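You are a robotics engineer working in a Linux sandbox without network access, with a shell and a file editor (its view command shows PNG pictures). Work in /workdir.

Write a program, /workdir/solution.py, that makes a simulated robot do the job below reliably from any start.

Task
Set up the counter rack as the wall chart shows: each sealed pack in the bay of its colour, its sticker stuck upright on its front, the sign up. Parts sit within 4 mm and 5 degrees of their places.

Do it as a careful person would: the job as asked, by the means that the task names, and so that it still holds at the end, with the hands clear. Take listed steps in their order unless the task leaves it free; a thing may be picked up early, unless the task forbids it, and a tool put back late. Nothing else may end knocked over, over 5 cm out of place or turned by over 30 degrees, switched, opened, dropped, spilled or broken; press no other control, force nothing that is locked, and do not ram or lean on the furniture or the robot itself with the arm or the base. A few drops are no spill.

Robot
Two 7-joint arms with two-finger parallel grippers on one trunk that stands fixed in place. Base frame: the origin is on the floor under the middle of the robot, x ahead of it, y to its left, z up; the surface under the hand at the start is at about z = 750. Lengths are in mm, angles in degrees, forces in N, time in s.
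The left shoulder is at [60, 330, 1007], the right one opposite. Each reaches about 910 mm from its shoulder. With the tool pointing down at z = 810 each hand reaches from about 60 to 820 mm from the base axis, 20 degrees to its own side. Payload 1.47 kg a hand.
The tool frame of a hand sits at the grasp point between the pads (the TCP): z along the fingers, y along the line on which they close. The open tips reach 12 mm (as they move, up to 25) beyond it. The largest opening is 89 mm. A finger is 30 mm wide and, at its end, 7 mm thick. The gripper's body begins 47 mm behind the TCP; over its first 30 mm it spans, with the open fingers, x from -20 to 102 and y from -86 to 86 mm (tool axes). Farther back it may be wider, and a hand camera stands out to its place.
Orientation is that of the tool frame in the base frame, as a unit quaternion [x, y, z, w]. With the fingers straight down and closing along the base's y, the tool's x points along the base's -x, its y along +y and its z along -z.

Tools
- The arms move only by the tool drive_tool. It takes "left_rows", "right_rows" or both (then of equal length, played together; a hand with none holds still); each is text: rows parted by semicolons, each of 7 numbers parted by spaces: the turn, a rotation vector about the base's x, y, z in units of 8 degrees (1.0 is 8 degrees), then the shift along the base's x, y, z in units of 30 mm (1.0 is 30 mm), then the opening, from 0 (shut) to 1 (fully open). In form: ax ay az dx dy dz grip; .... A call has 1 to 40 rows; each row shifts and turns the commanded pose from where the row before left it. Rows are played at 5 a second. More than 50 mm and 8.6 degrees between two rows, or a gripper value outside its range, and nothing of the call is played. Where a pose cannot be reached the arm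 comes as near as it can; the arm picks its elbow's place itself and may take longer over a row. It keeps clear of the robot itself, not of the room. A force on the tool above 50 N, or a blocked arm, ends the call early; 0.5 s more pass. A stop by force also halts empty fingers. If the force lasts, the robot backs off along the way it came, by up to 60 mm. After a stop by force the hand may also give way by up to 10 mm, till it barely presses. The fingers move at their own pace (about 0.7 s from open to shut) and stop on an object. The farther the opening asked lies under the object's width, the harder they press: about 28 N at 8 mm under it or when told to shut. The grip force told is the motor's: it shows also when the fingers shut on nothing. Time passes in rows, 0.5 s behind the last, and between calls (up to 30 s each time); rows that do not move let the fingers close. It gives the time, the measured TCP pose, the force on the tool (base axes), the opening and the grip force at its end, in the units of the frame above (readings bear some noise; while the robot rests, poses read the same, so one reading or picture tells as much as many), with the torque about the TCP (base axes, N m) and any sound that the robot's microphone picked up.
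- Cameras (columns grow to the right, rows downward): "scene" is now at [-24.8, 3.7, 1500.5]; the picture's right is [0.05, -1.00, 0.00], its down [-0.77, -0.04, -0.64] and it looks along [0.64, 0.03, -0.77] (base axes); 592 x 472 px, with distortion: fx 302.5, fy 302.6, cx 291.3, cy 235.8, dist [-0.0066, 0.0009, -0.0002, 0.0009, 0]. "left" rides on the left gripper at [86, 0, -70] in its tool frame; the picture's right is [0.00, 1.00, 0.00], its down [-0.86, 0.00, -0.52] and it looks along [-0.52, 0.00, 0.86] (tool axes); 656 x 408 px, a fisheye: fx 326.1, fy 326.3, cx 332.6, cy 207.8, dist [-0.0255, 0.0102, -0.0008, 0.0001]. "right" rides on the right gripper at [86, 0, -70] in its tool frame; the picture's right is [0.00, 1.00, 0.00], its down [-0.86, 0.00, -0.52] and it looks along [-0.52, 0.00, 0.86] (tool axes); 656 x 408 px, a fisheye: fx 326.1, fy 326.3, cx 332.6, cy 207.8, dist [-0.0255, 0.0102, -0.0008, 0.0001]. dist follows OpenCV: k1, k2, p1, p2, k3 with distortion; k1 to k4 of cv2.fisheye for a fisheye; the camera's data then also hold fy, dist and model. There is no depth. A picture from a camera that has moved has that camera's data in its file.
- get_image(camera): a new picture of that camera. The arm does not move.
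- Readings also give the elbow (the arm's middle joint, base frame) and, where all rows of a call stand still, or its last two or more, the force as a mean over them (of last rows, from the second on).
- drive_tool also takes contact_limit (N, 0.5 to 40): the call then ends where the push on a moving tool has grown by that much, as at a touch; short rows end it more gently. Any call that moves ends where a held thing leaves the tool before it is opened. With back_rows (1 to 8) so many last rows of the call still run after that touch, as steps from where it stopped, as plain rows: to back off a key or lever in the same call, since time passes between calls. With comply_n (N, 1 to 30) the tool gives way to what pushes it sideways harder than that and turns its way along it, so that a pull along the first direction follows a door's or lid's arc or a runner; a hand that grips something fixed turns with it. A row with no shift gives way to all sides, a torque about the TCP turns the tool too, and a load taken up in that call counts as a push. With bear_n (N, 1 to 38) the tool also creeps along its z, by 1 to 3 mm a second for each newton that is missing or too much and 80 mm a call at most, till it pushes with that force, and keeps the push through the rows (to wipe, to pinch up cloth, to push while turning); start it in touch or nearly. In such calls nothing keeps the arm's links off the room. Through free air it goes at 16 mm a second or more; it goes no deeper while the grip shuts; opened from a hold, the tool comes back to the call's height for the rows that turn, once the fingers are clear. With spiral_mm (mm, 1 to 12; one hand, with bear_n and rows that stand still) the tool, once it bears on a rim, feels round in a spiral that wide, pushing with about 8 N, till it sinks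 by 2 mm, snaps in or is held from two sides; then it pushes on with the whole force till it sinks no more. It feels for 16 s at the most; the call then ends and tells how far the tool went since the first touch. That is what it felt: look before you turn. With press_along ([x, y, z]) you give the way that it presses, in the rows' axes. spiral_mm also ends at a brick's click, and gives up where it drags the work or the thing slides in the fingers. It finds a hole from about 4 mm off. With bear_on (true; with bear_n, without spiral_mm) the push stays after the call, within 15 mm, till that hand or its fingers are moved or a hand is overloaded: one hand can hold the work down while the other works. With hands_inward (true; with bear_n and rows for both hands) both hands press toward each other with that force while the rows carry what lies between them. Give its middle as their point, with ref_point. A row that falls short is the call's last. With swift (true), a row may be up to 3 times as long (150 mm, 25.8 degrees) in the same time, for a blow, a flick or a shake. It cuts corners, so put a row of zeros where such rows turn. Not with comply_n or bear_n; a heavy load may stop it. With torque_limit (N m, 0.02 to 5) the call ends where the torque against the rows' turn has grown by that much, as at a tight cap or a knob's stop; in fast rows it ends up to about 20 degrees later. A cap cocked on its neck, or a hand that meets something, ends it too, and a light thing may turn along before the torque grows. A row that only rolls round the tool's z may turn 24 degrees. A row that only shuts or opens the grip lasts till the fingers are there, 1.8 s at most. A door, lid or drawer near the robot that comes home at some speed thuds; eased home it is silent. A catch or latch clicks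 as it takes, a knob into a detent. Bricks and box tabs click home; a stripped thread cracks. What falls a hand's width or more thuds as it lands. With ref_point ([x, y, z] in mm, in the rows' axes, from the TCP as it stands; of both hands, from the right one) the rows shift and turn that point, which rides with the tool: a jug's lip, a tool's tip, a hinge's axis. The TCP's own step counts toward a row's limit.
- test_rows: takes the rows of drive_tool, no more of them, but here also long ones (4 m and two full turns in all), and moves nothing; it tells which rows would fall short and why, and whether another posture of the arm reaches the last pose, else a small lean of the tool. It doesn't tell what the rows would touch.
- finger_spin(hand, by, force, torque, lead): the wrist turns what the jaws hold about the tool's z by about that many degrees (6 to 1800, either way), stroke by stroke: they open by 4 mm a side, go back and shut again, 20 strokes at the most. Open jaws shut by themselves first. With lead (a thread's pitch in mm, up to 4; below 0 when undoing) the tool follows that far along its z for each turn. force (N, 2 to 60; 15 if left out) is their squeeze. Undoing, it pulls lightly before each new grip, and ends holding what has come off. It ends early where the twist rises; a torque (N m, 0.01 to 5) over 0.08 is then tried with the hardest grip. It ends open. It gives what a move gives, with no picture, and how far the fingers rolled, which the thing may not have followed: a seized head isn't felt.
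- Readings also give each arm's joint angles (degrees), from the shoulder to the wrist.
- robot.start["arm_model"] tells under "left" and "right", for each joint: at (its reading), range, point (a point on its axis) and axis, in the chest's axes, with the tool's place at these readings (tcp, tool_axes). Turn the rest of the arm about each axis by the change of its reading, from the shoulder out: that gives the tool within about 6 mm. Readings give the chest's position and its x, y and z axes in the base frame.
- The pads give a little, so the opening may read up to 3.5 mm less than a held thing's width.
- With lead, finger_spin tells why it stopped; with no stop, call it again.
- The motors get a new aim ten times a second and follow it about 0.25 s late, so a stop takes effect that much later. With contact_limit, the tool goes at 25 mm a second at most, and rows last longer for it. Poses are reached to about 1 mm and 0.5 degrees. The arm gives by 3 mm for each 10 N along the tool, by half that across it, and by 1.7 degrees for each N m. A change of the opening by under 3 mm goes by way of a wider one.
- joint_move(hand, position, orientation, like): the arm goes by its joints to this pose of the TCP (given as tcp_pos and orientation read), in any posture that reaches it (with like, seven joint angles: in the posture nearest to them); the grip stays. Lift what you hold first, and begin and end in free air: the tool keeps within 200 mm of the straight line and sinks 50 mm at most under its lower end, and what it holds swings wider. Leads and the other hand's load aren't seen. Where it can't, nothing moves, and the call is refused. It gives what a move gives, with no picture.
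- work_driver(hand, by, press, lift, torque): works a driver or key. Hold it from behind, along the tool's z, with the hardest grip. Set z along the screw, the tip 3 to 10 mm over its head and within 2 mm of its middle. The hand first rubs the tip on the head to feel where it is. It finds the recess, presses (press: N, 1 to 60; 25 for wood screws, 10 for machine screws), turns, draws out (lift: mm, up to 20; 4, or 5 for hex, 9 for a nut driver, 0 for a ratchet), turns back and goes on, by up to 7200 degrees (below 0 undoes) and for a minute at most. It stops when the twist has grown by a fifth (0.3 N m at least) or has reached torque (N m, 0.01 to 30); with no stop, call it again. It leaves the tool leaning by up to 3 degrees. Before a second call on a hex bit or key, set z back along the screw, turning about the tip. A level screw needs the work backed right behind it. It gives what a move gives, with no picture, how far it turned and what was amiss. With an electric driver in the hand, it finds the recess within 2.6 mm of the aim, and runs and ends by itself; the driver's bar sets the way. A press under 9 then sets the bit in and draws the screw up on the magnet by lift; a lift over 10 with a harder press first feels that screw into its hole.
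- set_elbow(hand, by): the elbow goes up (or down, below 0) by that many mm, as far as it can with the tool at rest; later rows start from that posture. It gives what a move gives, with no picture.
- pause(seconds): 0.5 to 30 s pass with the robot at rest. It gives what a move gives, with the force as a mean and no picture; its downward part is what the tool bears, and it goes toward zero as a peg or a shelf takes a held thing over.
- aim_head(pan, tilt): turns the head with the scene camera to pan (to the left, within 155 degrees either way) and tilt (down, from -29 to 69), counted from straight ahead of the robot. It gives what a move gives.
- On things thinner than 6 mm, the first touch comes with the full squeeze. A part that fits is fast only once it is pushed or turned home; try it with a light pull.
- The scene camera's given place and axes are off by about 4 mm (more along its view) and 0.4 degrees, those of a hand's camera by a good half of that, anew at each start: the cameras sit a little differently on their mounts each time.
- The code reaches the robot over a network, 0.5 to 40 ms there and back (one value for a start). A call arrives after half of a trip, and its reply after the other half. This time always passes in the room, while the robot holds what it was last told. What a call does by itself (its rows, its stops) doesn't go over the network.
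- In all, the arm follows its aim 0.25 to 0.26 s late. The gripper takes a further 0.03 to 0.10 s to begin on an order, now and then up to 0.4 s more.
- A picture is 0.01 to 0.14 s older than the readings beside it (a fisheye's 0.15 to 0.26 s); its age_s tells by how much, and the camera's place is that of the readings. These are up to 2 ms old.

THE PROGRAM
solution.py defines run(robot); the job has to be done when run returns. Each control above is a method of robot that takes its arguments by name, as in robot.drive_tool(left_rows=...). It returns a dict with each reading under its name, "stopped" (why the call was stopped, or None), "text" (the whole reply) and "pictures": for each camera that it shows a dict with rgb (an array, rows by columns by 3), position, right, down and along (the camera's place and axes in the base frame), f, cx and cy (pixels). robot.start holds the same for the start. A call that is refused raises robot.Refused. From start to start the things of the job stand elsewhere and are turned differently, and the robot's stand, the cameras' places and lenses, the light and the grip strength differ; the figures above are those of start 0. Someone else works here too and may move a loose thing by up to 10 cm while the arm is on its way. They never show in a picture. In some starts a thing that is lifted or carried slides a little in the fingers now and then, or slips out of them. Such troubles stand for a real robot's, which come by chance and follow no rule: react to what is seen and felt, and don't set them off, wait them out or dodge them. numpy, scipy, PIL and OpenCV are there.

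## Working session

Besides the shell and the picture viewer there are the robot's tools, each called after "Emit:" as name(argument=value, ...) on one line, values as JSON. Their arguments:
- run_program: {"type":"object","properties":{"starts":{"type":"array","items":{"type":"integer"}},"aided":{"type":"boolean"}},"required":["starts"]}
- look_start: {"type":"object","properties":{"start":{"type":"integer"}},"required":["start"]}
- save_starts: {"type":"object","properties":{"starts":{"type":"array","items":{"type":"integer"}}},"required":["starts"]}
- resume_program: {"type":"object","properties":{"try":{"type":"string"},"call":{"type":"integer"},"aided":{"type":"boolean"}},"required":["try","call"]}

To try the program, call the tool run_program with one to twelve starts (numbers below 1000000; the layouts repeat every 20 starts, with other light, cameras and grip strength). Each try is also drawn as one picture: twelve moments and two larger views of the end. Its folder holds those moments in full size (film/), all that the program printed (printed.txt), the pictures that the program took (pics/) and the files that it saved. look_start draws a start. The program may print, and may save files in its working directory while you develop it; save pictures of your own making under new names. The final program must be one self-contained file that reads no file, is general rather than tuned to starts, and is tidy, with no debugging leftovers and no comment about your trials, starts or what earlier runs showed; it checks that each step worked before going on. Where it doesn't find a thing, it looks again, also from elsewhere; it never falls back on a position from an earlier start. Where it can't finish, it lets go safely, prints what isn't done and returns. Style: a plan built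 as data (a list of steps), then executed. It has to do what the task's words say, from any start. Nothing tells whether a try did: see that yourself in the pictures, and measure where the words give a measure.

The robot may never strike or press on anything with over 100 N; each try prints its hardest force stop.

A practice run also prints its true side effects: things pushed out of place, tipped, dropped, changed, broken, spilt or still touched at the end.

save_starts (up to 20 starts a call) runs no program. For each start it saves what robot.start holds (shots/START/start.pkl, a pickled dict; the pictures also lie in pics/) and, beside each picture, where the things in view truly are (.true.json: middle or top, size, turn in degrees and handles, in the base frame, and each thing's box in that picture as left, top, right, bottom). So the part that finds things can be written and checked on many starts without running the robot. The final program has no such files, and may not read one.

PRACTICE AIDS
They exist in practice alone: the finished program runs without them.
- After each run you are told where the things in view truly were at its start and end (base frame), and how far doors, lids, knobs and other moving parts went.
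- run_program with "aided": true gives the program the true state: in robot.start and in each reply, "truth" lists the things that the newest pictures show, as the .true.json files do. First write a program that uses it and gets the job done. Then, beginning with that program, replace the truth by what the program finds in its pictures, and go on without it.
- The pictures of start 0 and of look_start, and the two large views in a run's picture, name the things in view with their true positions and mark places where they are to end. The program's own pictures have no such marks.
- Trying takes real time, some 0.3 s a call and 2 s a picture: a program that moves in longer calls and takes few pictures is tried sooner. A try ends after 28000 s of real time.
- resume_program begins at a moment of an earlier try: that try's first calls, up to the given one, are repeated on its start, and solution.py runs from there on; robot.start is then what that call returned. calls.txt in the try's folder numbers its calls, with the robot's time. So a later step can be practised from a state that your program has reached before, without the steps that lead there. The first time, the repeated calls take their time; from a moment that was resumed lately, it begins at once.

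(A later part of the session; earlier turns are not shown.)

View /workdir/tmp/m0.png

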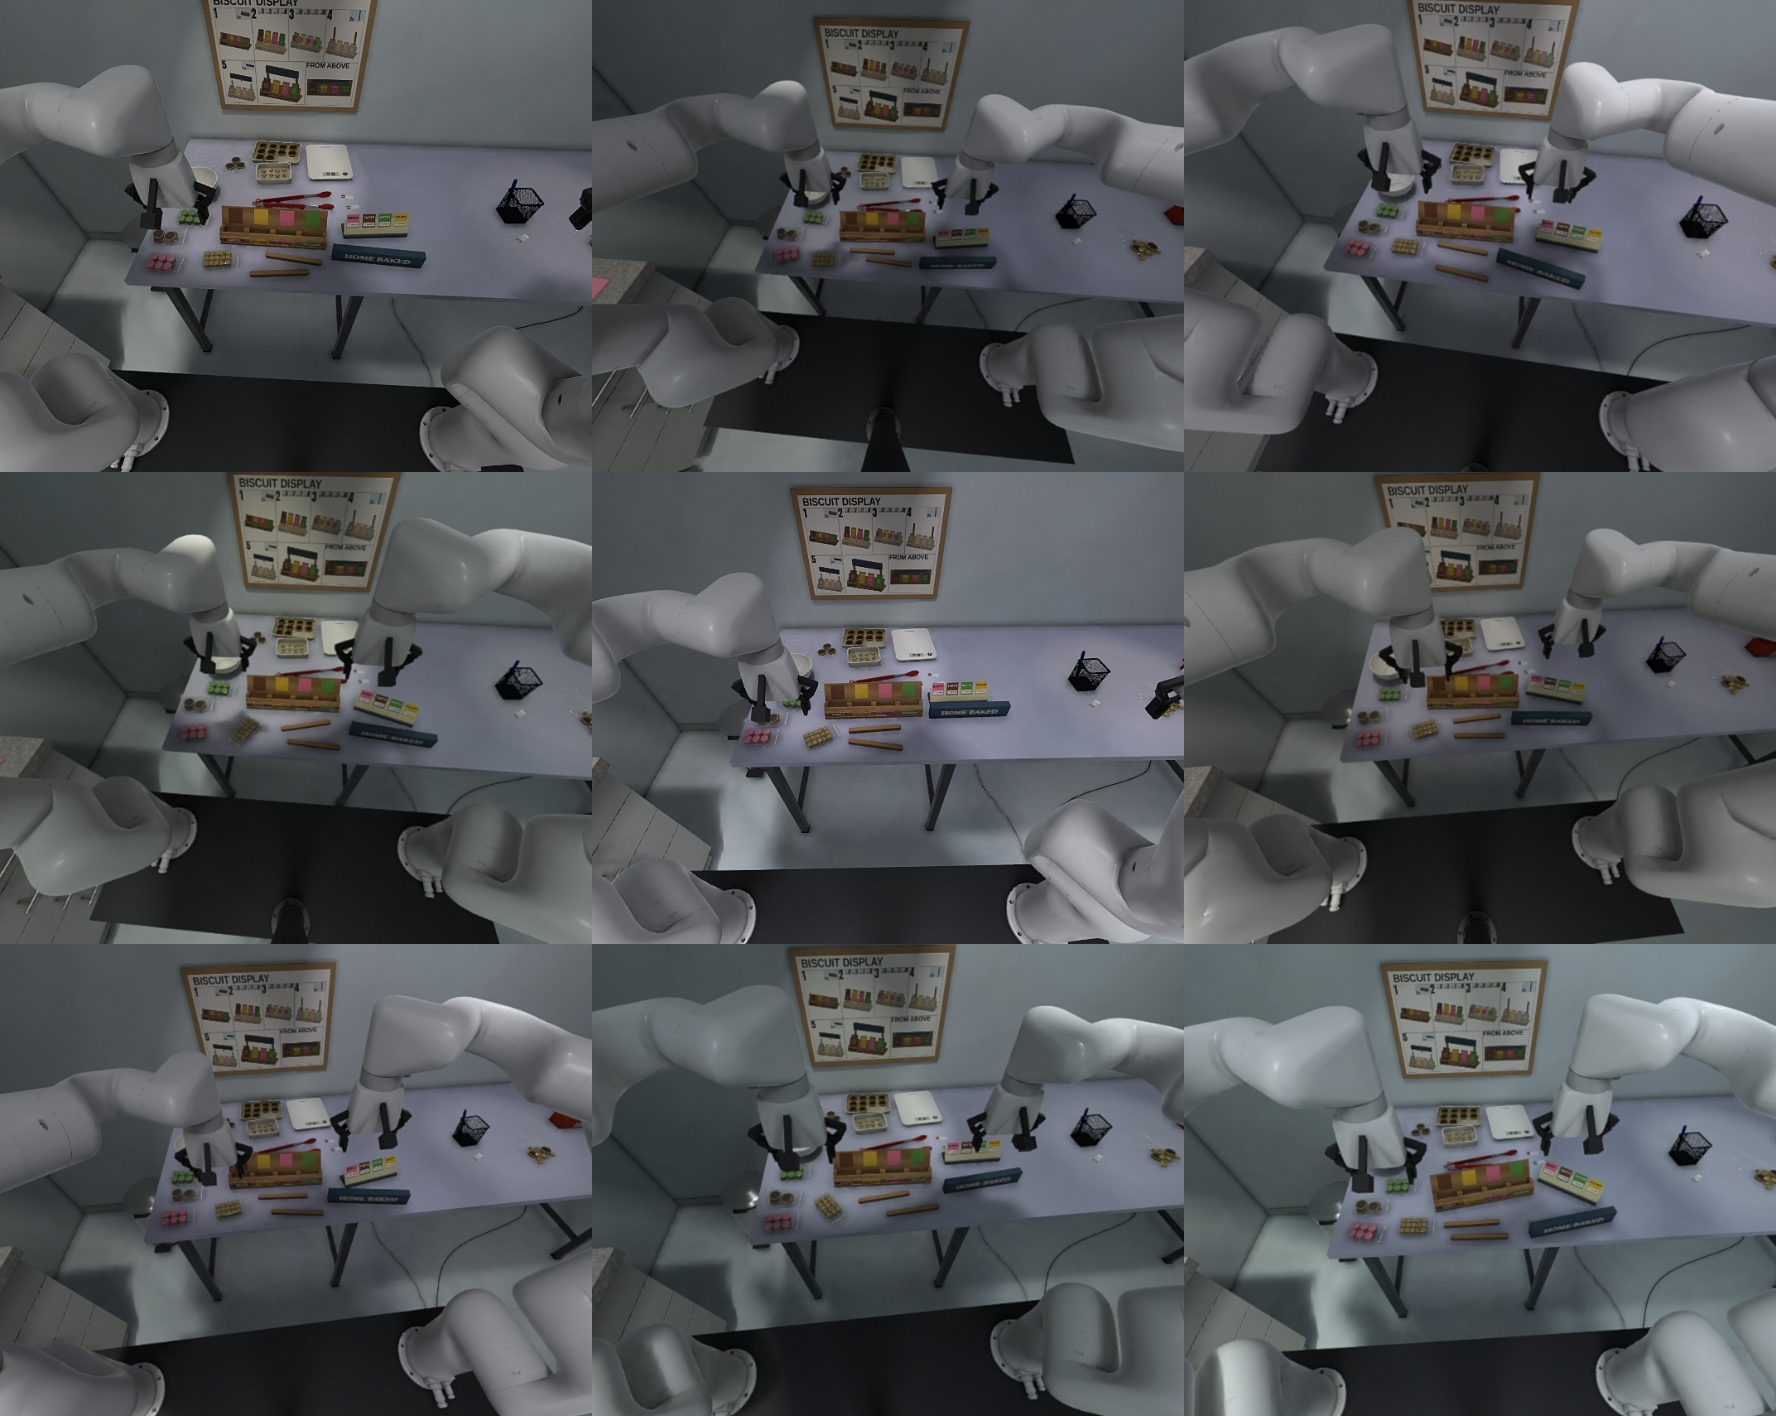

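```bash
cd /workdir; grep -E "==|sealed|shop sign|tart sticker|post" tmp/sum.txt | awk '{$1=$1};1' | sed 's/\[56.0, 114.0, 26.0\]//; s/\[750.0, 776.0\]//; s/\[14.0, 14.0, 170.0\]//; s/\[750.0, 764.0\]//; s/\[263.0, 23.0, 52.0\]//; s/\[750.0, 802.0\]//; s/\[40.0, 44.0, 0.0\]//; s/\[786.0, 824.0\]//; s/\.0//g; s/biscuit //; s/sealed //' | awk '/^==/{printf "\n%s: ", $2; next}{printf "%s | ", $0}' | tail -15; echo; cut -d'[' -f1 tmp/sum.txt | grep -v == | sort | uniq -c
cat > lib.py <<'E'
import numpy as np, cv2, pickle
from scipy.spatial.transform import Rotation as Rot
def unit(v):
    v=np.asarray(v,float); return v/np.linalg.norm(v)
def frame(z,y=None,x=None):
    z=unit(z)
    if y is not None:
        y=np.asarray(y,float); y=unit(y-z*(y@z)); x=np.cross(y,z)
    else:
        x=np.asarray(x,float); x=unit(x-z*(x@z)); y=np.cross(z,x)
    return np.column_stack([x,y,z])
def rot(axis,deg): return Rot.from_rotvec(unit(axis)*np.radians(deg)).as_matrix()
DOWN=frame([0,0,-1],y=[0,1,0])
CAM=np.array([86,0,-70.]); CAMR=np.column_stack([[0,1,0],[-0.8563,0,-0.5166],[-0.5166,0,0.8563]])
class Bot:
    def __init__(s,robot):
        s.r=robot; s.last=robot.start; s.g={'left':1.0,'right':1.0}; s.n=0
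    def pose(s,h):
        return np.array(s.last[h+'_tcp_pos'],float), Rot.from_quat(s.last[h+'_orientation']).as_matrix()
    def rows(s,h,p,R,g,step=40,turn=8,p0=None,R0=None):
        if p0 is None: p0,R0=s.pose(h)
        d=np.asarray(p,float)-p0; w=Rot.from_matrix(R@R0.T).as_rotvec(degrees=True)
        n=int(max(1,np.ceil(np.linalg.norm(d)/step),np.ceil(np.linalg.norm(w)/turn)))
        return [list(w/n/8)+list(d/n/30)+[g]]*n
    def txt(s,rows): return ';'.join(' '.join('%.4f'%v for v in r) for r in rows)
    def move(s,h,p=None,R=None,g=None,step=40,turn=8,hold=0,**kw):
        p0,R0=s.pose(h)
        p=p0 if p is None else p; R=R0 if R is None else R
        if g is not None: s.g[h]=g
        rows=s.rows(h,p,R,s.g[h],step,turn)+[[0]*6+[s.g[h]]]*hold
        for i in range(0,len(rows),40):
            s.last=s.r.drive_tool(**{h+'_rows':s.txt(rows[i:i+40])},**kw)
            if s.last['stopped']: break
        p1,R1=s.pose(h)
        print(h,'->',np.round(p,1),'err',np.round(p1-p,1),round(np.degrees(Rot.from_matrix(R1@R.T).magnitude()),1),'F',s.last[h+'_wrist_force'],'w',s.last[h+'_grip_width'],s.last[h+'_grip_force'],'stop',s.last['stopped'],'J',s.last[h+'_joint angles'])
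        return s.last
    def look(s,h,target,dist,along,right=(0,-1,0),**kw):
        a=unit(along); r=np.asarray(right,float); r=unit(r-a*(r@a)); d=np.cross(a,r)
        R=np.column_stack([r,d,a])@CAMR.T
        u,_,vt=np.linalg.svd(R); R=u@vt
        p=np.asarray(target,float)-a*dist-R@CAM
        return s.move(h,p,R,**kw)
    def pic(s,c,name=None):
        r=s.r.get_image(camera=c); p=r['pictures'][c]
        if name: pickle.dump((p,r.get('truth'),{k:v for k,v in r.items() if k!='pictures'}),open(name+'.pkl','wb'))
        return p
E
cat > mk.sh <<'E'
#!/bin/bash
cat /workdir/lib.py $1 > /workdir/solution.py
E
chmod +x mk.sh
cat > e1.py <<'E'
def run(robot):
    b=Bot(robot)
    print(robot.start.get('truth'))
    b.move('right',[400,-450,1050],DOWN)
    print(b.last['text']); print(b.last.keys(), b.last['pictures'].keys())
    b.move('left',[450,150,1100],DOWN)
    b.look('left',[1050,50,1070],450,[1,0,-0.1],right=[0,1,0])
    b.pic('left','c0')
    b.look('left',[1050,160,1130],260,[1,0,-0.2],right=[0,1,0])
    b.pic('left','c1')
    b.look('left',[1050,-50,1130],260,[1,0,-0.2],right=[0,1,0])
    b.pic('left','c2')
    b.look('left',[1050,-50,980],260,[1,0,-0.2],right=[0,1,0])
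    b.pic('left','c3')
    b.look('left',[1050,160,980],260,[1,0,-0.2],right=[0,1,0])
    b.pic('left','c4')
    print(b.last['text'])
E
./mk.sh e1.py
```

```text
5: berry pack [414, 303, 763]  -177 0  | matcha pack [598, 253, 763]  178 0  | pillow pack [430, 144, 763]  15 0  | tart pack [505, 312, 763]  -167 0  | shop sign [435, -297, 776]  -95 0  | sign post [398, -51, 757]  -119 90  | sign post [468, -49, 757]  -125 90  | tart sticker [567, -321, 805]  -109 60  | 
6: berry pack [517, 297, 763]  -174 0  | matcha pack [691, 296, 763]  175 0  | pillow pack [529, 126, 763]  -172 0  | tart pack [609, 282, 763]  -178 0  | shop sign [515, -322, 776]  -99 0  | sign post [492, -83, 757]  -134 90  | sign post [564, -42, 757]  -133 90  | tart sticker [616, -336, 805]  -79 60  | 
7: berry pack [451, 254, 763]  -178 0  | matcha pack [647, 232, 763]  180 0  | pillow pack [482, 109, 763]  125 0  | tart pack [539, 254, 763]  174 0  | shop sign [539, -393, 776]  -84 0  | sign post [458, -147, 757]  -132 90  | sign post [517, -62, 757]  -123 90  | tart sticker [668, -371, 805]  -90 60  | 
8: berry pack [462, 292, 763]  166 0  | matcha pack [641, 209, 763]  -179 0  | pillow pack [474, 142, 763]  177 0  | tart pack [555, 292, 763]  179 0  | shop sign [452, -318, 776]  -81 0  | sign post [430, -39, 757]  -114 90  | sign post [477, -18, 757]  -116 90  | tart sticker [618, -331, 805]  -126 60  | 
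9: berry pack [425, 274, 763]  -177 0  | matcha pack [592, 279, 763]  -179 0  | pillow pack [436, 141, 763]  -175 0  | tart pack [516, 318, 763]  178 0  | shop sign [439, -293, 776]  -90 0  | sign post [386, -19, 757]  -139 90  | sign post [430, -40, 757]  -113 90  | tart sticker [532, -318, 805]  -67 60  | 
10: berry pack [487, 420, 763]  180 0  | matcha pack [645, 333, 763]  -178 0  | pillow pack [489, 257, 763]  -127 0  | tart pack [570, 402, 763]  179 0  | shop sign [512, -239, 776]  -69 0  | sign post [454, 29, 757]  -145 90  | sign post [518, 8, 757]  -129 90  | tart sticker [649, -211, 805]  -88 60  | 
11: berry pack [379, 417, 763]  178 0  | matcha pack [548, 353, 763]  178 0  | pillow pack [369, 237, 763]  -173 0  | tart pack [472, 373, 763]  -177 0  | shop sign [358, -174, 776]  -81 0  | sign post [341, 71, 757]  -142 90  | sign post [395, 67, 757]  -138 90  | tart sticker [485, -228, 805]  -84 60  | 
12: berry pack [516, 297, 763]  175 0  | matcha pack [692, 232, 763]  -176 0  | pillow pack [543, 131, 763]  112 0  | tart pack [596, 268, 763]  -179 0  | shop sign [535, -274, 776]  -109 0  | sign post [520, -40, 757]  -135 90  | sign post [580, -44, 757]  -121 90  | tart sticker [695, -314, 805]  -83 60  | 
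13: berry pack [406, 313, 763]  174 0  | matcha pack [600, 242, 763]  -178 0  | pillow pack [414, 161, 763]  172 0  | tart pack [515, 270, 763]  -179 0  | shop sign [466, -331, 776]  -89 0  | sign post [400, -87, 757]  -129 90  | sign post [466, -63, 757]  -123 90  | tart sticker [564, -317, 805]  -92 60  | 
14: berry pack [358, 306, 763]  19 0  | matcha pack [544, 258, 763]  -179 0  | pillow pack [386, 138, 763]  -175 0  | tart pack [457, 295, 763]  -179 0  | shop sign [378, -326, 776]  107 0  | sign post [343, -26, 757]  -128 90  | sign post [428, -34, 757]  -125 90  | tart sticker [561, -314, 805]  -100 60  | 
15: berry pack [513, 323, 763]  176 0  | matcha pack [692, 216, 763]  -180 0  | pillow pack [521, 153, 763]  73 0  | tart pack [604, 270, 763]  -178 0  | shop sign [608, -356, 776]  -99 0  | sign post [486, -88, 757]  -122 90  | sign post [547, -80, 757]  -120 90  | tart sticker [706, -297, 805]  -99 60  | 
16: berry pack [458, 309, 763]  -170 0  | matcha pack [649, 279, 763]  -180 0  | pillow pack [463, 126, 763]  -170 0  | tart pack [555, 243, 763]  168 0  | shop sign [447, -271, 776]  -85 0  | sign post [448, -36, 757]  -120 90  | sign post [506, -45, 757]  -123 90  | tart sticker [578, -341, 805]  -73 60  | 
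17: berry pack [353, 356, 763]  -176 0  | matcha pack [543, 280, 763]  -180 0  | pillow pack [379, 200, 763]  155 0  | tart pack [435, 340, 763]  -175 0  | shop sign [388, -279, 776]  -93 0  | sign post [359, 19, 757]  -131 90  | sign post [421, -39, 757]  -113 90  | tart sticker [501, -267, 805]  -106 60  | 
18: berry pack [505, 399, 763]  170 0  | matcha pack [698, 353, 763]  178 0  | pillow pack [518, 258, 763]  173 0  | tart pack [609, 400, 763]  -12 0  | shop sign [543, -177, 776]  -73 0  | sign post [496, 72, 757]  -116 90  | sign post [547, 60, 757]  -125 90  | tart sticker [697, -196, 805]  -97 60  | 
19: berry pack [422, 314, 763]  175 0  | matcha pack [593, 249, 763]  171 0  | pillow pack [435, 158, 763]  138 0  | tart pack [512, 293, 763]  -178 0  | shop sign [439, -272, 776]  -75 0  | sign post [414, -16, 757]  -117 90  | sign post [462, -27, 757]  -121 90  | tart sticker [590, -305, 805]  -102 60  | 
      1     backing paper 
     20     berry biscuit sticker 
     20     counter rack 
     20     matcha biscuit sticker 
     10     mix label 
     20     pillow biscuit sticker 
     20     sealed berry biscuit pack 
     20     sealed matcha biscuit pack 
     20     sealed pillow biscuit pack 
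     20     sealed tart pack 
     20     shop sign 
     40     sign post 
     15     sticker stand 
      5     tart label 
     20     tart sticker 
      8     tongs 
      7     weighing bowl 
```

Emit:
run_program(starts=[1], aided=true)

```text
start 1: the program ran to its end; ended at 11 s after 12 calls; force stops 0; side effects: none; picture: runs/003_start1/film.png
truly, at the start (base frame, mm): counter rack middle [515.0, 51.0, 796.0], turned -87.0 degrees; sealed tart pack middle [461.0, 412.0, 763.0], turned -175.0 degrees; tart sticker middle [477.0, -229.0, 805.0], turned -82.0 degrees; sealed pillow biscuit pack middle [357.0, 243.0, 763.0], turned -175.0 degrees; pillow biscuit sticker middle [491.0, -328.0, 805.0], turned -82.0 degrees; sealed berry biscuit pack middle [364.0, 408.0, 763.0], turned 20.0 degrees; berry biscuit sticker middle [470.0, -179.0, 805.0], turned -82.0 degrees; sealed matcha biscuit pack middle [548.0, 329.0, 763.0], turned 177.0 degrees; matcha biscuit sticker middle [484.0, -278.0, 805.0], turned -82.0 degrees; sign post middle [369.0, 18.0, 757.0], turned -132.0 degrees; sign post middle [409.0, 81.0, 757.0], turned -135.0 degrees; shop sign middle [374.0, -226.0, 776.0], turned -85.0 degrees; sticker stand middle [481.0, -253.0, 780.0], turned -82.0 degrees; mix label middle [635.0, -180.0, 750.0], turned -78.0 degrees; backing paper middle [635.0, -180.0, 750.0], turned -78.0 degrees; tart label middle [685.0, -165.0, 750.0], turned -98.0 degrees
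truly, at the end (base frame, mm): counter rack middle [515.0, 51.0, 796.0], turned -87.0 degrees; sealed tart pack middle [461.0, 412.0, 763.0], turned -175.0 degrees; tart sticker middle [477.0, -229.0, 805.0], turned -82.0 degrees; sealed pillow biscuit pack middle [357.0, 243.0, 763.0], turned -175.0 degrees; pillow biscuit sticker middle [491.0, -328.0, 805.0], turned -82.0 degrees; sealed berry biscuit pack middle [364.0, 408.0, 763.0], turned 20.0 degrees; berry biscuit sticker middle [470.0, -179.0, 805.0], turned -82.0 degrees; sealed matcha biscuit pack middle [548.0, 329.0, 763.0], turned 177.0 degrees; matcha biscuit sticker middle [484.0, -278.0, 805.0], turned -82.0 degrees; sign post middle [369.0, 18.0, 757.0], turned -132.0 degrees; sign post middle [409.0, 81.0, 757.0], turned -135.0 degrees; shop sign middle [374.0, -226.0, 776.0], turned -85.0 degrees; wall chart middle [1014.0, 65.0, 1090.0], turned -90.0 degrees; chocolate tart middle [888.0, 175.0, 760.0], turned -6.0 degrees; chocolate tart middle [928.0, 173.0, 760.0], turned -41.0 degrees; chocolate tart middle [886.0, 134.0, 760.0], turned -35.0 degrees
e: [0.0, 0.01, 0.04]
right_grip_width: 89.0
right_grip_force: 0.0
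right_joint angles: [59.2, -50.8, -52.4, 122.6, -37.8, 93.2, -162.7]
right_elbow: [-9.0, -530.0, 1214.7]
right joints allow a turn about the tool's z of: [360.0, -50.0]
chest position: [0.1, 0.1, 1006.9]
chest axes: [[1.0, -0.0001, 0.0], [0.0001, 1.0, 0.0], [0.0, 0.0, 1.0]]
head pan, tilt: [4.4, 55.1]
dict_keys(['stopped', 'text', 'clock', 'left_tcp_pos', 'left_orientation', 'left_wrist_force', 'left_torque', 'left_grip_width', 'left_grip_force', 'left_joint angles', 'left_elbow', 'right_tcp_pos', 'right_orientation', 'right_wrist_force', 'right_torque', 'right_grip_width', 'right_grip_force', 'right_joint angles', 'right_elbow', "right joints allow a turn about the tool's z of", 'chest position', 'chest axes', 'head pan, tilt', 'truth', 'pictures']) dict_keys([])
left -> [ 450  150 1100] err [ 0.8 -0.3  0.6] 0.1 F [0.3, -0.6, 0.1] w 88.7 0.1 stop None J [40.4, -9.3, -14.1, 104.7, -2.3, 84.4, -153.3]
left -> [ 709.8   50.  1141.7] err [ 1.1  0.7 -0.2] 0.3 F [1.0, 1.7, 0.3] w 88.7 0.1 stop None J [39.1, 15.7, -14.5, 91.3, -37.1, 29.2, -127.6]
left -> [ 904.7  160.  1197.3] err [-54.5 -30.3 -14.8] 1.6 F [0.9, 0.7, -0.1] w 88.7 0.0 stop None J [18.6, 52.8, -5.1, 25.1, -11.1, 55.2, -160.2]
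left -> [ 904.7  -50.  1197.3] err [-54.4 178.5 -14.9] 1.6 F [-0.2, 0.2, 0.3] w 88.7 0.1 stop None J [18.7, 52.9, -5.1, 25.0, -11.2, 55.1, -160.1]
left -> [ 904.7  -50.  1047.3] err [-53.5 171.5 128.3] 1.5 F [0.4, 0.8, 0.5] w 88.7 0.0 stop None J [19.3, 54.6, -5.8, 23.0, -10.9, 55.7, -159.6]
left -> [ 904.7  160.  1047.3] err [-1.4  1.4 -0.5] 0.4 F [0.1, -0.4, 0.5] w 88.7 0.1 stop None J [12.5, 62.4, 1.9, 29.8, -16.1, 41.9, -160.0]
clock: 10.6
left_tcp_pos: [903.3, 161.4, 1046.8]
left_orientation: [0.001, 0.915, -0.003, 0.403]
left_wrist_force: [0.1, -0.4, 0.5]
left_torque: [0.01, 0.01, 0.03]
left_grip_width: 88.7
left_grip_force: 0.1
left_joint angles: [12.5, 62.4, 1.9, 29.8, -16.1, 41.9, -160.0]
left_elbow: [335.5, 263.2, 1094.7]
right_tcp_pos: [400.2, -450.1, 1051.5]
right_orientation: [0.0, 1.0, 0.0, 0.0]
right_wrist_force: [0.6, 0.1, 0.1]
right_torque: [0.01, 0.04, 0.0]
right_grip_width: 89.0
right_grip_force: 0.1
right_joint angles: [59.2, -50.6, -52.3, 122.6, -37.8, 93.2, -162.6]
right_elbow: [-10.6, -527.8, 1217.6]
left joints allow a turn about the tool's z of: [20.0, -350.0]
chest position: [0.2, 0.1, 1006.9]
chest axes: [[1.0, 0.0, 0.0], [0.0, 1.0, 0.0], [0.0, 0.0, 1.0]]
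head pan, tilt: [4.4, 55.1]
```

```bash
cd /workdir; ls -R runs/003_start1; cat runs/003_start1/calls.txt | cut -c1-200; head -c 1500 runs/003_start1/printed.txt
```

```text
runs/003_start1:
c0.pkl
c1.pkl
c2.pkl
c3.pkl
c4.pkl
calls.txt
film
film.png
pics
printed.txt
solution.py

runs/003_start1/film:
00_0s.png
01_0s.png
02_5s.png
03_5s.png
04_5s.png
05_5s.png
06_11s.png
07_11s.png
08_11s.png
09_11s.png
10_11s.png
11_11s.png

runs/003_start1/pics:
000_left.json
000_left.png
000_right.json
000_right.png
000_scene.json
000_scene.png
005_left.json
005_left.png
007_left.json
007_left.png
009_left.json
009_left.png
011_left.json
011_left.png
014_left.json
014_left.png
1 2.2 s drive_tool
2 3.3 s drive_tool
3 5.5 s drive_tool
4 5.5 s get_image
5 7.4 s drive_tool
6 7.4 s get_image
7 8.1 s drive_tool
8 8.2 s get_image
9 9.0 s drive_tool
10 9.1 s get_image
11 10.6 s drive_tool
12 10.7 s get_image
[{'name': 'counter rack', 'centre': [515.0, 51.0, 796.0], 'size': [328.0, 118.0, 92.0], 'yaw': -87.0, 'tilt': 0, 'foot_top_z': [750.0, 842.0]}, {'name': 'sealed tart pack', 'centre': [461.0, 412.0, 763.0], 'size': [56.0, 114.0, 26.0], 'yaw': -175.0, 'tilt': 0, 'foot_top_z': [750.0, 776.0]}, {'name': 'tart sticker', 'centre': [477.0, -229.0, 805.0], 'size': [40.0, 44.0, 0.0], 'yaw': -82.0, 'tilt': 60, 'foot_top_z': [786.0, 824.0]}, {'name': 'sealed pillow biscuit pack', 'centre': [357.0, 243.0, 763.0], 'size': [56.0, 114.0, 26.0], 'yaw': -175.0, 'tilt': 0, 'foot_top_z': [750.0, 776.0]}, {'name': 'pillow biscuit sticker', 'centre': [491.0, -328.0, 805.0], 'size': [40.0, 44.0, 0.0], 'yaw': -82.0, 'tilt': 60, 'foot_top_z': [786.0, 824.0]}, {'name': 'sealed berry biscuit pack', 'centre': [364.0, 408.0, 763.0], 'size': [56.0, 114.0, 26.0], 'yaw': 20.0, 'tilt': 0, 'foot_top_z': [750.0, 776.0]},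 {'name': 'berry biscuit sticker', 'centre': [470.0, -179.0, 805.0], 'size': [40.0, 44.0, 0.0], 'yaw': -82.0, 'tilt': 60, 'foot_top_z': [786.0, 824.0]}, {'name': 'sealed matcha biscuit pack', 'centre': [548.0, 329.0, 763.0], 'size': [56.0, 114.0, 26.0], 'yaw': 177.0, 'tilt': 0, 'foot_top_z': [750.0, 776.0]}, {'name': 'matcha biscuit sticker', 'centre': [484.0, -278.0, 805.0], 'size': [40.0, 44.0, 0.0], 'yaw': -82.0, 'tilt': 60, 'foot_top_z': [786.0, 824.0]}, {'name': 'sign post', 'centre': [369.0, 18.0, 757.0], 'size': [14.0, 14.0, 170.0], 'yaw': -132.0, 'tilt': 90, 'foot_top_z': [750.0, 764.0
```

View /workdir/runs/003_start1/pics/005_left.png

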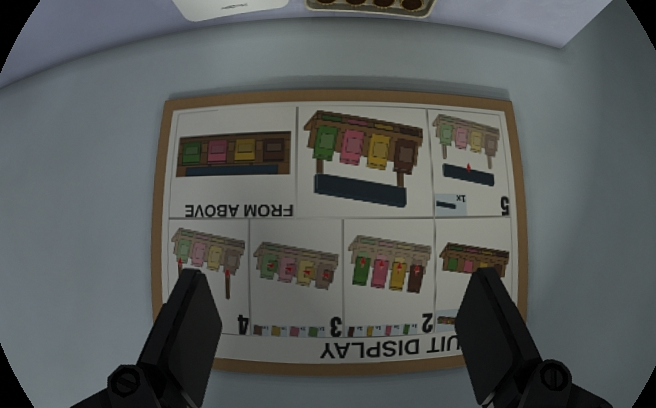

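View /workdir/runs/003_start1/pics/007_left.png

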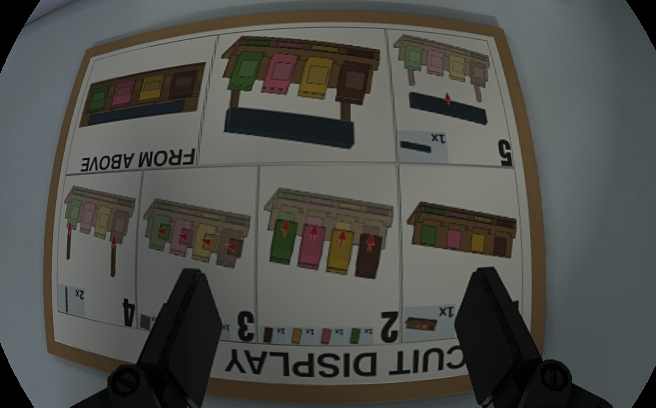

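View /workdir/runs/003_start1/pics/014_left.png

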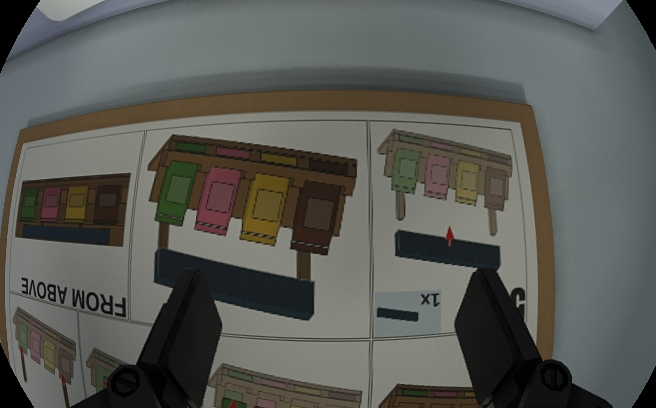

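```bash
cd /workdir; cat > vis.py <<'E'
import numpy as np, cv2, pickle
def project(p,P):
    P=np.asarray(P,float); sh=P.shape[:-1]
    Q=(P.reshape(-1,3)-p['position'])@np.column_stack([p['right'],p['down'],p['along']])
    k=np.asarray(p['dist'],float)
    if p['model']=='fisheye':
        r=np.hypot(Q[:,0],Q[:,1])+1e-9; t=np.arctan2(r,Q[:,2]); t2=t*t
        s=t*(1+t2*(k[0]+t2*(k[1]+t2*(k[2]+t2*k[3]))))/r
        x,y=Q[:,0]*s,Q[:,1]*s
    else:
        a,b=Q[:,0]/Q[:,2],Q[:,1]/Q[:,2]; r2=a*a+b*b; s=1+r2*(k[0]+r2*(k[1]+r2*k[4]))
        x=a*s+2*k[2]*a*b+k[3]*(r2+2*a*a); y=b*s+k[2]*(r2+2*b*b)+2*k[3]*a*b
    return np.stack([p['cx']+p['f']*x,p['cy']+p['fy']*y],-1).reshape(sh+(2,))
def rays(p,uv):
    uv=np.asarray(uv,float).reshape(-1,2); k=np.asarray(p['dist'],float)
    x=(uv[:,0]-p['cx'])/p['f']; y=(uv[:,1]-p['cy'])/p['fy']
    if p['model']=='fisheye':
        d=np.hypot(x,y)+1e-12; t=d.copy()
        for _ in range(12):
            t2=t*t; t=d/(1+t2*(k[0]+t2*(k[1]+t2*(k[2]+t2*k[3]))))
        Q=np.stack([x/d*np.sin(t),y/d*np.sin(t),np.cos(t)],-1)
    else:
        K=np.eye(3); u=cv2.undistortPoints(np.stack([x,y],-1)[:,None],K,k)[:,0]
        Q=np.column_stack([u,np.ones(len(u))]); Q/=np.linalg.norm(Q,axis=1)[:,None]
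    return Q@np.array([p['right'],p['down'],p['along']])
def hit(p,uv,o,n):
    d=rays(p,uv); n=np.asarray(n,float)
    return p['position']+d*(((np.asarray(o,float)-p['position'])@n)/(d@n))[:,None]
def ortho(p,o,ex,ey,w,h,res=1.0,interp=cv2.INTER_CUBIC):
    a=(np.arange(int(w/res))+.5)*res-w/2; b=(np.arange(int(h/res))+.5)*res-h/2
    P=np.asarray(o,float)+a[None,:,None]*np.asarray(ex,float)+b[:,None,None]*np.asarray(ey,float)
    uv=project(p,P).astype(np.float32)
    return cv2.remap(p['rgb'],uv[...,0],uv[...,1],interp)
def tri(obs):
    A=np.zeros((3,3)); B=np.zeros(3)
    for p,uv in obs:
        d=rays(p,uv)[0]; M=np.eye(3)-np.outer(d,d); A+=M; B+=M@p['position']
    X=np.linalg.solve(A,B)
    return X,[float(np.linalg.norm(project(p,X)-uv)) for p,uv in obs]
def load(f): return pickle.load(open(f,'rb'))
def save(f,im,gain=1.0): cv2.imwrite(f,cv2.cvtColor(np.clip(im*float(gain),0,255).astype(np.uint8),cv2.COLOR_RGB2BGR))
E
python3 -c "
from vis import *
p=load('runs/003_start1/c1.pkl')[0]
print([t for t in load('runs/003_start1/c1.pkl')[1]])
a=ortho(p,[1012,65,1090],[0,-1,0],[0,0,-1],540,380,0.4)
save('tmp/a.png',a,1.8)
p=load('runs/003_start1/c4.pkl')[0]
a=ortho(p,[1012,65,990],[0,-1,0],[0,0,-1],540,190,0.33)
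save('tmp/b.png',a,1.8)
"
cat > e2.py <<'E'
def run(robot):
    b=Bot(robot)
    T={}
    for t in robot.start['truth']: T.setdefault(t['name'],[]).append(t)
    b.move('right',[400,-450,1050],DOWN)
    rk=np.array(T['counter rack'][0]['centre'])
    i=0
    def sh(h,n):
        b.pic(h,n)
    Y=[0,1,0]
    b.look('left',rk,300,[0.2,0,-1],right=Y); sh('left','r0')
    b.look('left',rk+[20,110,0],190,[0.0,0,-1],right=Y); sh('left','r1')
    b.look('left',rk+[20,-110,0],190,[0.0,0,-1],right=Y); sh('left','r2')
    b.look('left',rk+[0,-110,0],210,[1,0,-1],right=Y); sh('left','r3')
    b.look('left',rk+[0,110,0],210,[1,0,-1],right=Y); sh('left','r4')
    b.look('left',rk+[0,150,0],240,[0.0,-1,-0.8],right=[1,0,0]); sh('left','r5')
    pk=np.array(T['sealed tart pack'][0]['centre'])
    b.look('left',pk,180,[0.2,0,-1],right=Y); sh('left','p0')
    pk=np.array(T['sealed berry biscuit pack'][0]['centre'])
    b.look('left',pk,180,[0.2,0,-1],right=Y); sh('left','p1')
    b.look('left',pk,190,[1,0,-0.9],right=Y); sh('left','p2')
    pk=np.array(T['sign post'][0]['centre'])
    b.move('left',[400,250,950],DOWN)
    b.look('left',pk,190,[0.2,0,-1],right=Y); sh('left','q0')
    b.move('left',[400,300,1050],DOWN)
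    st=np.array(T['tart sticker'][0]['centre'])+[0,-25,0]
    b.look('right',st,200,[0.2,0,-1],right=Y); sh('right','s0')
    b.look('right',st,200,[1,0,-0.8],right=Y); sh('right','s1')
    b.look('right',st,200,[-0.4,0,-1],right=Y); sh('right','s2')
    b.move('right',[500,-400,1000],DOWN)
    b.look('right',st+[0,-70,0],220,[0.0,1,-0.7],right=[-1,0,0]); sh('right','s3')
    b.move('right',[400,-300,1000],DOWN)
    sg=np.array(T['shop sign'][0]['centre'])
    b.look('right',sg,220,[0.1,0,-1],right=Y); sh('right','g0')
    b.look('right',sg,230,[1,0,-0.9],right=Y); sh('right','g1')
E
./mk.sh e2.py
```

```text
[{'name': 'counter rack', 'centre': [515.0, 51.0, 796.0], 'size': [328.0, 118.0, 92.0], 'yaw': -87.0, 'tilt': 0, 'foot_top_z': [750.0, 842.0]}, {'name': 'sealed tart pack', 'centre': [461.0, 412.0, 763.0], 'size': [56.0, 114.0, 26.0], 'yaw': -175.0, 'tilt': 0, 'foot_top_z': [750.0, 776.0]}, {'name': 'tart sticker', 'centre': [477.0, -229.0, 805.0], 'size': [40.0, 44.0, 0.0], 'yaw': -82.0, 'tilt': 60, 'foot_top_z': [786.0, 824.0]}, {'name': 'sealed pillow biscuit pack', 'centre': [357.0, 243.0, 763.0], 'size': [56.0, 114.0, 26.0], 'yaw': -175.0, 'tilt': 0, 'foot_top_z': [750.0, 776.0]}, {'name': 'pillow biscuit sticker', 'centre': [491.0, -328.0, 805.0], 'size': [40.0, 44.0, 0.0], 'yaw': -82.0, 'tilt': 60, 'foot_top_z': [786.0, 824.0]}, {'name': 'sealed berry biscuit pack', 'centre': [364.0, 408.0, 763.0], 'size': [56.0, 114.0, 26.0], 'yaw': 20.0, 'tilt': 0, 'foot_top_z': [750.0, 776.0]}, {'name': 'berry biscuit sticker', 'centre': [470.0, -179.0, 805.0], 'size': [40.0, 44.0, 0.0], 'yaw': -82.0, 'tilt': 60, 'foot_top_z': [786.0, 824.0]}, {'name': 'sealed matcha biscuit pack', 'centre': [548.0, 329.0, 763.0], 'size': [56.0, 114.0, 26.0], 'yaw': 177.0, 'tilt': 0, 'foot_top_z':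 [750.0, 776.0]}, {'name': 'matcha biscuit sticker', 'centre': [484.0, -278.0, 805.0], 'size': [40.0, 44.0, 0.0], 'yaw': -82.0, 'tilt': 60, 'foot_top_z': [786.0, 824.0]}, {'name': 'sign post', 'centre': [369.0, 18.0, 757.0], 'size': [14.0, 14.0, 170.0], 'yaw': -132.0, 'tilt': 90, 'foot_top_z': [750.0, 764.0]}, {'name': 'sign post', 'centre': [409.0, 81.0, 757.0], 'size': [14.0, 14.0, 170.0], 'yaw': -135.0, 'tilt': 90, 'foot_top_z': [750.0, 764.0]}, {'name': 'shop sign', 'centre': [374.0, -226.0, 776.0], 'size': [263.0, 23.0, 52.0], 'yaw': -85.0, 'tilt': 0, 'foot_top_z': [750.0, 802.0]}, {'name': 'wall chart', 'centre': [1014.0, 65.0, 1090.0], 'size': [500.0, 350.0, 1.0], 'yaw': -90.0, 'tilt': 90, 'foot_top_z': [915.0, 1265.0]}, {'name': 'sticker stand', 'centre': [481.0, -253.0, 780.0], 'size': [204.0, 56.0, 59.0], 'yaw': -82.0, 'tilt': 0, 'foot_top_z': [750.0, 809.0]}, {'name': 'blue marker pen', 'centre': [647.0, -688.0, 822.0], 'size': [11.0, 10.0, 130.0], 'yaw': -57.0, 'tilt': 164, 'foot_top_z': [758.0, 887.0]}, {'name': 'chocolate tart', 'centre': [886.0, 134.0, 760.0], 'size': [37.0, 36.0, 12.0], 'yaw': -35.0, 'tilt': 0, 'foot_top_z': [754.0, 765.0]}]
```

Emit:
run_program(starts=[2], aided=true)

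```text
start 2: the program ran to its end; ended at 48 s after 37 calls; force stops 0; side effects: none; picture: runs/004_start2/film.png
truly, at the start (base frame, mm): counter rack middle [576.0, 125.0, 796.0], turned -88.0 degrees; sealed tart pack middle [516.0, 441.0, 763.0], turned -179.0 degrees; tart sticker middle [563.0, -195.0, 805.0], turned -97.0 degrees; sealed pillow biscuit pack middle [454.0, 294.0, 763.0], turned -180.0 degrees; pillow biscuit sticker middle [551.0, -294.0, 805.0], turned -97.0 degrees; sealed berry biscuit pack middle [424.0, 449.0, 763.0], turned 171.0 degrees; berry biscuit sticker middle [569.0, -145.0, 805.0], turned -97.0 degrees; sealed matcha biscuit pack middle [598.0, 403.0, 763.0], turned 178.0 degrees; matcha biscuit sticker middle [557.0, -244.0, 805.0], turned -97.0 degrees; sign post middle [385.0, 109.0, 757.0], turned -142.0 degrees; sign post middle [476.0, 121.0, 757.0], turned -134.0 degrees; shop sign middle [423.0, -123.0, 776.0], turned -104.0 degrees; sticker stand middle [560.0, -220.0, 780.0], turned -97.0 degrees; mix label middle [685.0, -130.0, 750.0], turned -78.0 degrees; tart label middle [735.0, -115.0, 750.0], turned -98.0 degrees; tongs middle [700.0, 75.0, 765.0], turned -84.0 degrees
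truly, at the end (base frame, mm): counter rack middle [576.0, 125.0, 796.0], turned -88.0 degrees; sealed tart pack middle [516.0, 441.0, 763.0], turned -179.0 degrees; tart sticker middle [563.0, -195.0, 805.0], turned -97.0 degrees; sealed pillow biscuit pack middle [454.0, 294.0, 763.0], turned -180.0 degrees; pillow biscuit sticker middle [551.0, -294.0, 805.0], turned -97.0 degrees; sealed berry biscuit pack middle [424.0, 449.0, 763.0], turned 171.0 degrees; berry biscuit sticker middle [569.0, -145.0, 805.0], turned -97.0 degrees; sealed matcha biscuit pack middle [598.0, 403.0, 763.0], turned 178.0 degrees; matcha biscuit sticker middle [557.0, -244.0, 805.0], turned -97.0 degrees; sign post middle [385.0, 109.0, 757.0], turned -142.0 degrees; sign post middle [476.0, 121.0, 757.0], turned -134.0 degrees; shop sign middle [423.0, -123.0, 776.0], turned -104.0 degrees; sticker stand middle [560.0, -220.0, 780.0], turned -97.0 degrees; mix label middle [685.0, -130.0, 750.0], turned -78.0 degrees; tart label middle [735.0, -115.0, 750.0], turned -98.0 degrees; tongs middle [700.0, 75.0, 765.0], turned -84.0 degrees
truly, parts that move: kitchen scale tare button slides from 0 (shut) to 2 (open) mm: -0 at the start, -0 to -0 on the way, -0 at the end
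, 121.5, -157.7]
left -> [527.8  15.  897.2] err [ 4.6  1.1 -2.6] 0.4 F [0.9, 0.0, -0.6] w 88.9 0.1 stop None J [151.4, -64.3, -88.7, 107.0, -78.5, 81.3, -100.5]
left -> [527.8 235.  897.2] err [ 0.8 -4.2  2.4] 0.4 F [-0.3, 0.5, 0.6] w 88.9 0.0 stop None J [111.0, -69.3, -77.7, 128.4, -79.0, 79.6, -117.6]
left -> [576.  357.5 910. ] err [-21.8 -62.5  -5.5] 45.0 F [0.7, 0.1, 0.0] w 88.9 0.0 stop None J [109.0, -101.2, -67.3, 122.4, -87.8, 98.1, -175.4]
left -> [537.9 441.  844.5] err [-3.3  2.5 -0.2] 0.3 F [0.3, 0.0, 1.1] w 88.9 0.1 stop None J [113.8, -87.2, -79.3, 93.9, -75.7, 117.5, -147.9]
left -> [445.9 449.  844.5] err [ 1.   1.3 -0.9] 0.3 F [0.2, -0.2, 0.0] w 88.9 0.2 stop None J [98.1, -90.9, -76.4, 114.5, -73.1, 118.8, -142.6]
left -> [385.4 449.  848.1] err [ 1.4  0.2 -0.1] 0.3 F [-0.1, -0.9, -0.3] w 88.9 0.0 stop None J [54.4, -98.8, -76.3, 157.5, -89.8, 89.2, -149.1]
left -> [400 250 950] err [-0.3 -2.6 -0.9] 0.3 F [0.0, -0.1, 0.9] w 88.9 0.0 stop None J [101.6, -73.4, -61.2, 136.0, -57.4, 96.5, -116.2]
left -> [405.  109.  848.3] err [1.6 0.2 2.8] 0.4 F [0.4, 0.8, 0.2] w 88.9 0.0 stop None J [135.4, -70.4, -87.4, 117.7, -52.8, 89.4, -108.9]
left -> [ 400  300 1050] err [-2.  -0.8 -0.4] 0.3 F [-0.1, 0.2, -0.6] w 88.9 0.0 stop None J [98.7, -70.6, -49.4, 123.5, -49.1, 109.5, -123.3]
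right -> [ 581.  -220.   906.1] err [-1.1 -0.8  0.4] 0.3 F [1.6, 0.0, 0.4] w 88.9 0.1 stop None J [149.5, -48.7, -117.1, 80.2, -32.4, 93.8, -147.0]
right -> [ 511.7 -220.   894. ] err [ 0.8 -0.1 -0.1] 0.4 F [0.7, -0.5, 0.5] w 88.9 0.2 stop None J [90.3, -19.3, -75.9, 140.4, -47.0, 31.9, -130.4]
right -> [ 633.3 -220.   879.9] err [-28.1   0.    3.1] 17.5 F [-0.4, 0.0, 0.1] w 88.9 0.0 stop None J [176.3, -69.4, -131.9, 31.2, -31.6, 122.0, -157.4]
right -> [ 500 -400 1000] err [1.5 0.6 2.4] 0.3 F [1.0, -0.6, -0.2] w 88.9 0.1 stop None J [84.3, -41.0, -73.5, 114.2, -39.3, 82.2, -157.5]
right -> [ 563.  -363.2  902. ] err [-36.3 -23.6  55. ] 52.2 F [-0.4, 0.7, 0.2] w 88.9 0.1 stop None J [111.6, -106.0, -51.0, 114.1, -84.8, 121.3, -175.6]
right -> [ 400 -300 1000] err [0.  1.8 0.2] 0.1 F [-0.9, -0.4, -0.3] w 88.9 0.1 stop None J [107.7, -88.0, -50.2, 129.1, -60.7, 118.4, -114.9]
right -> [ 448.8 -123.   894.8] err [-2.4  1.5 -0.6] 0.2 F [0.4, 0.1, -0.3] w 88.9 0.2 stop None J [142.9, -84.7, -76.7, 101.1, -57.5, 111.1, -107.5]
right -> [ 354.7 -123.   887.9] err [ 0.7 -0.5 -0.3] 0.3 F [0.4, -0.4, 0.6] w 88.9 0.0 stop None J [123.6, -83.1, -66.4, 150.6, -82.7, 96.9, -85.4]
```

View /workdir/tmp/a.png

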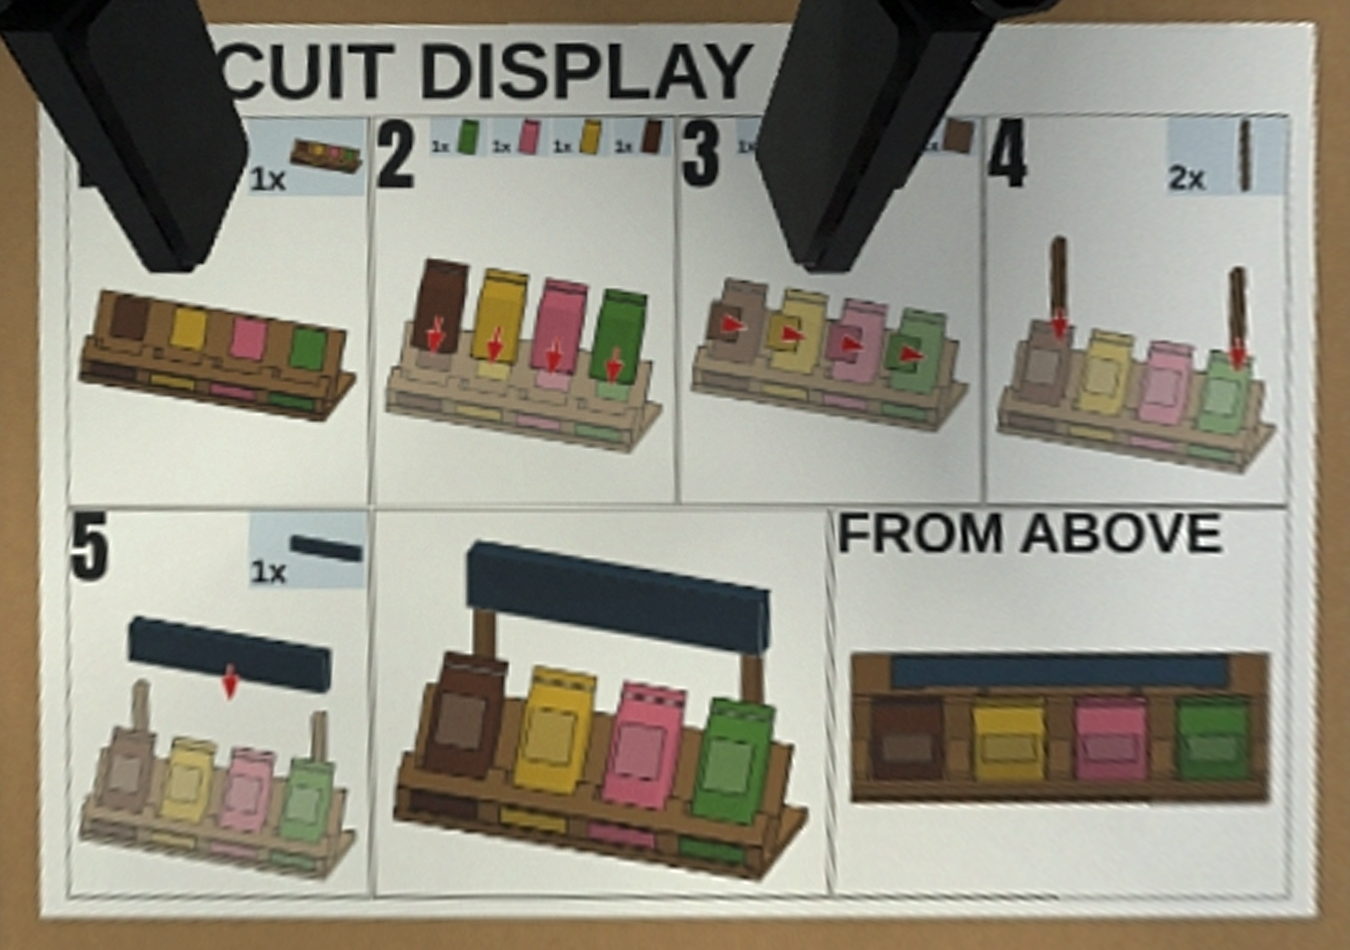

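View /workdir/tmp/b.png

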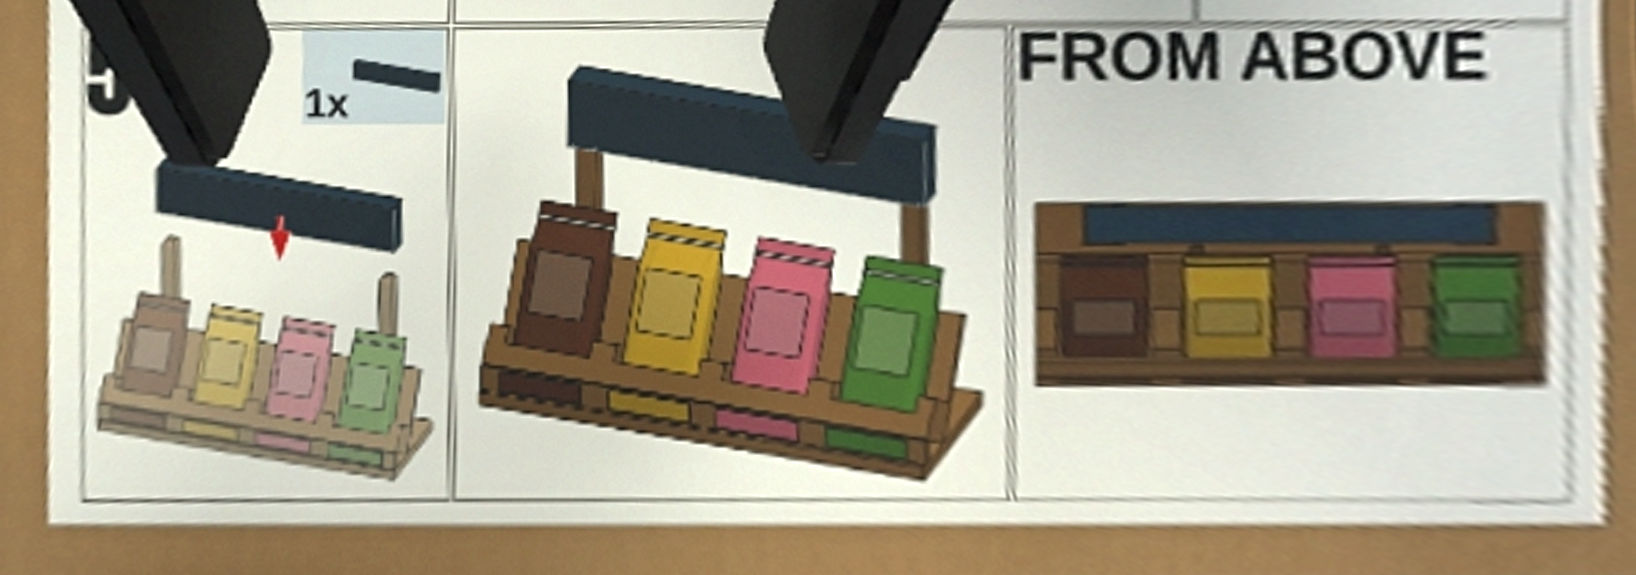

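```bash
cd /workdir; cat > mont.py <<'E'
import sys,cv2,numpy as np,pickle
from vis import *
def mont(out,fs,cols=2,sc=1.4,gain=1.5,flip=True):
    ims=[]
    for f in fs:
        im=load(f)[0]['rgb'] if f.endswith('pkl') else cv2.imread(f)[...,::-1]
        if flip and im.shape[0]==408: im=im[::-1,::-1]
        im=cv2.resize(np.ascontiguousarray(im),(int(656*sc),int(408*sc)),interpolation=cv2.INTER_CUBIC)
        im=(255*np.clip((im/255.)*gain,0,1)**0.85).astype(np.uint8)
        cv2.putText(im,f.split('/')[-1],(5,20),0,0.6,(255,255,0),2); ims.append(im)
    while len(ims)%cols: ims.append(ims[0]*0)
    save(out,np.vstack([np.hstack(ims[i:i+cols]) for i in range(0,len(ims),cols)]))
if __name__=='__main__':
    import argparse
    a=argparse.ArgumentParser(); a.add_argument('out'); a.add_argument('dir'); a.add_argument('f',nargs='+'); a.add_argument('-c',type=int,default=2); a.add_argument('-s',type=float,default=1.4); a.add_argument('-g',type=float,default=1.4)
    a=a.parse_args()
    mont(a.out,[a.dir+'/'+f+('' if '.' in f else '.pkl') for f in a.f],a.c,a.s,a.g)
E
python3 mont.py tmp/a.png runs/004_start2 r0 r1 r2 r3 r4 r5; python3 mont.py tmp/b.png runs/004_start2 p0 p1 p2 q0 g0 g1;  python3 mont.py tmp/c.png runs/004_start2 s0 s1 s2 s3
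```

```text
(no output)
```

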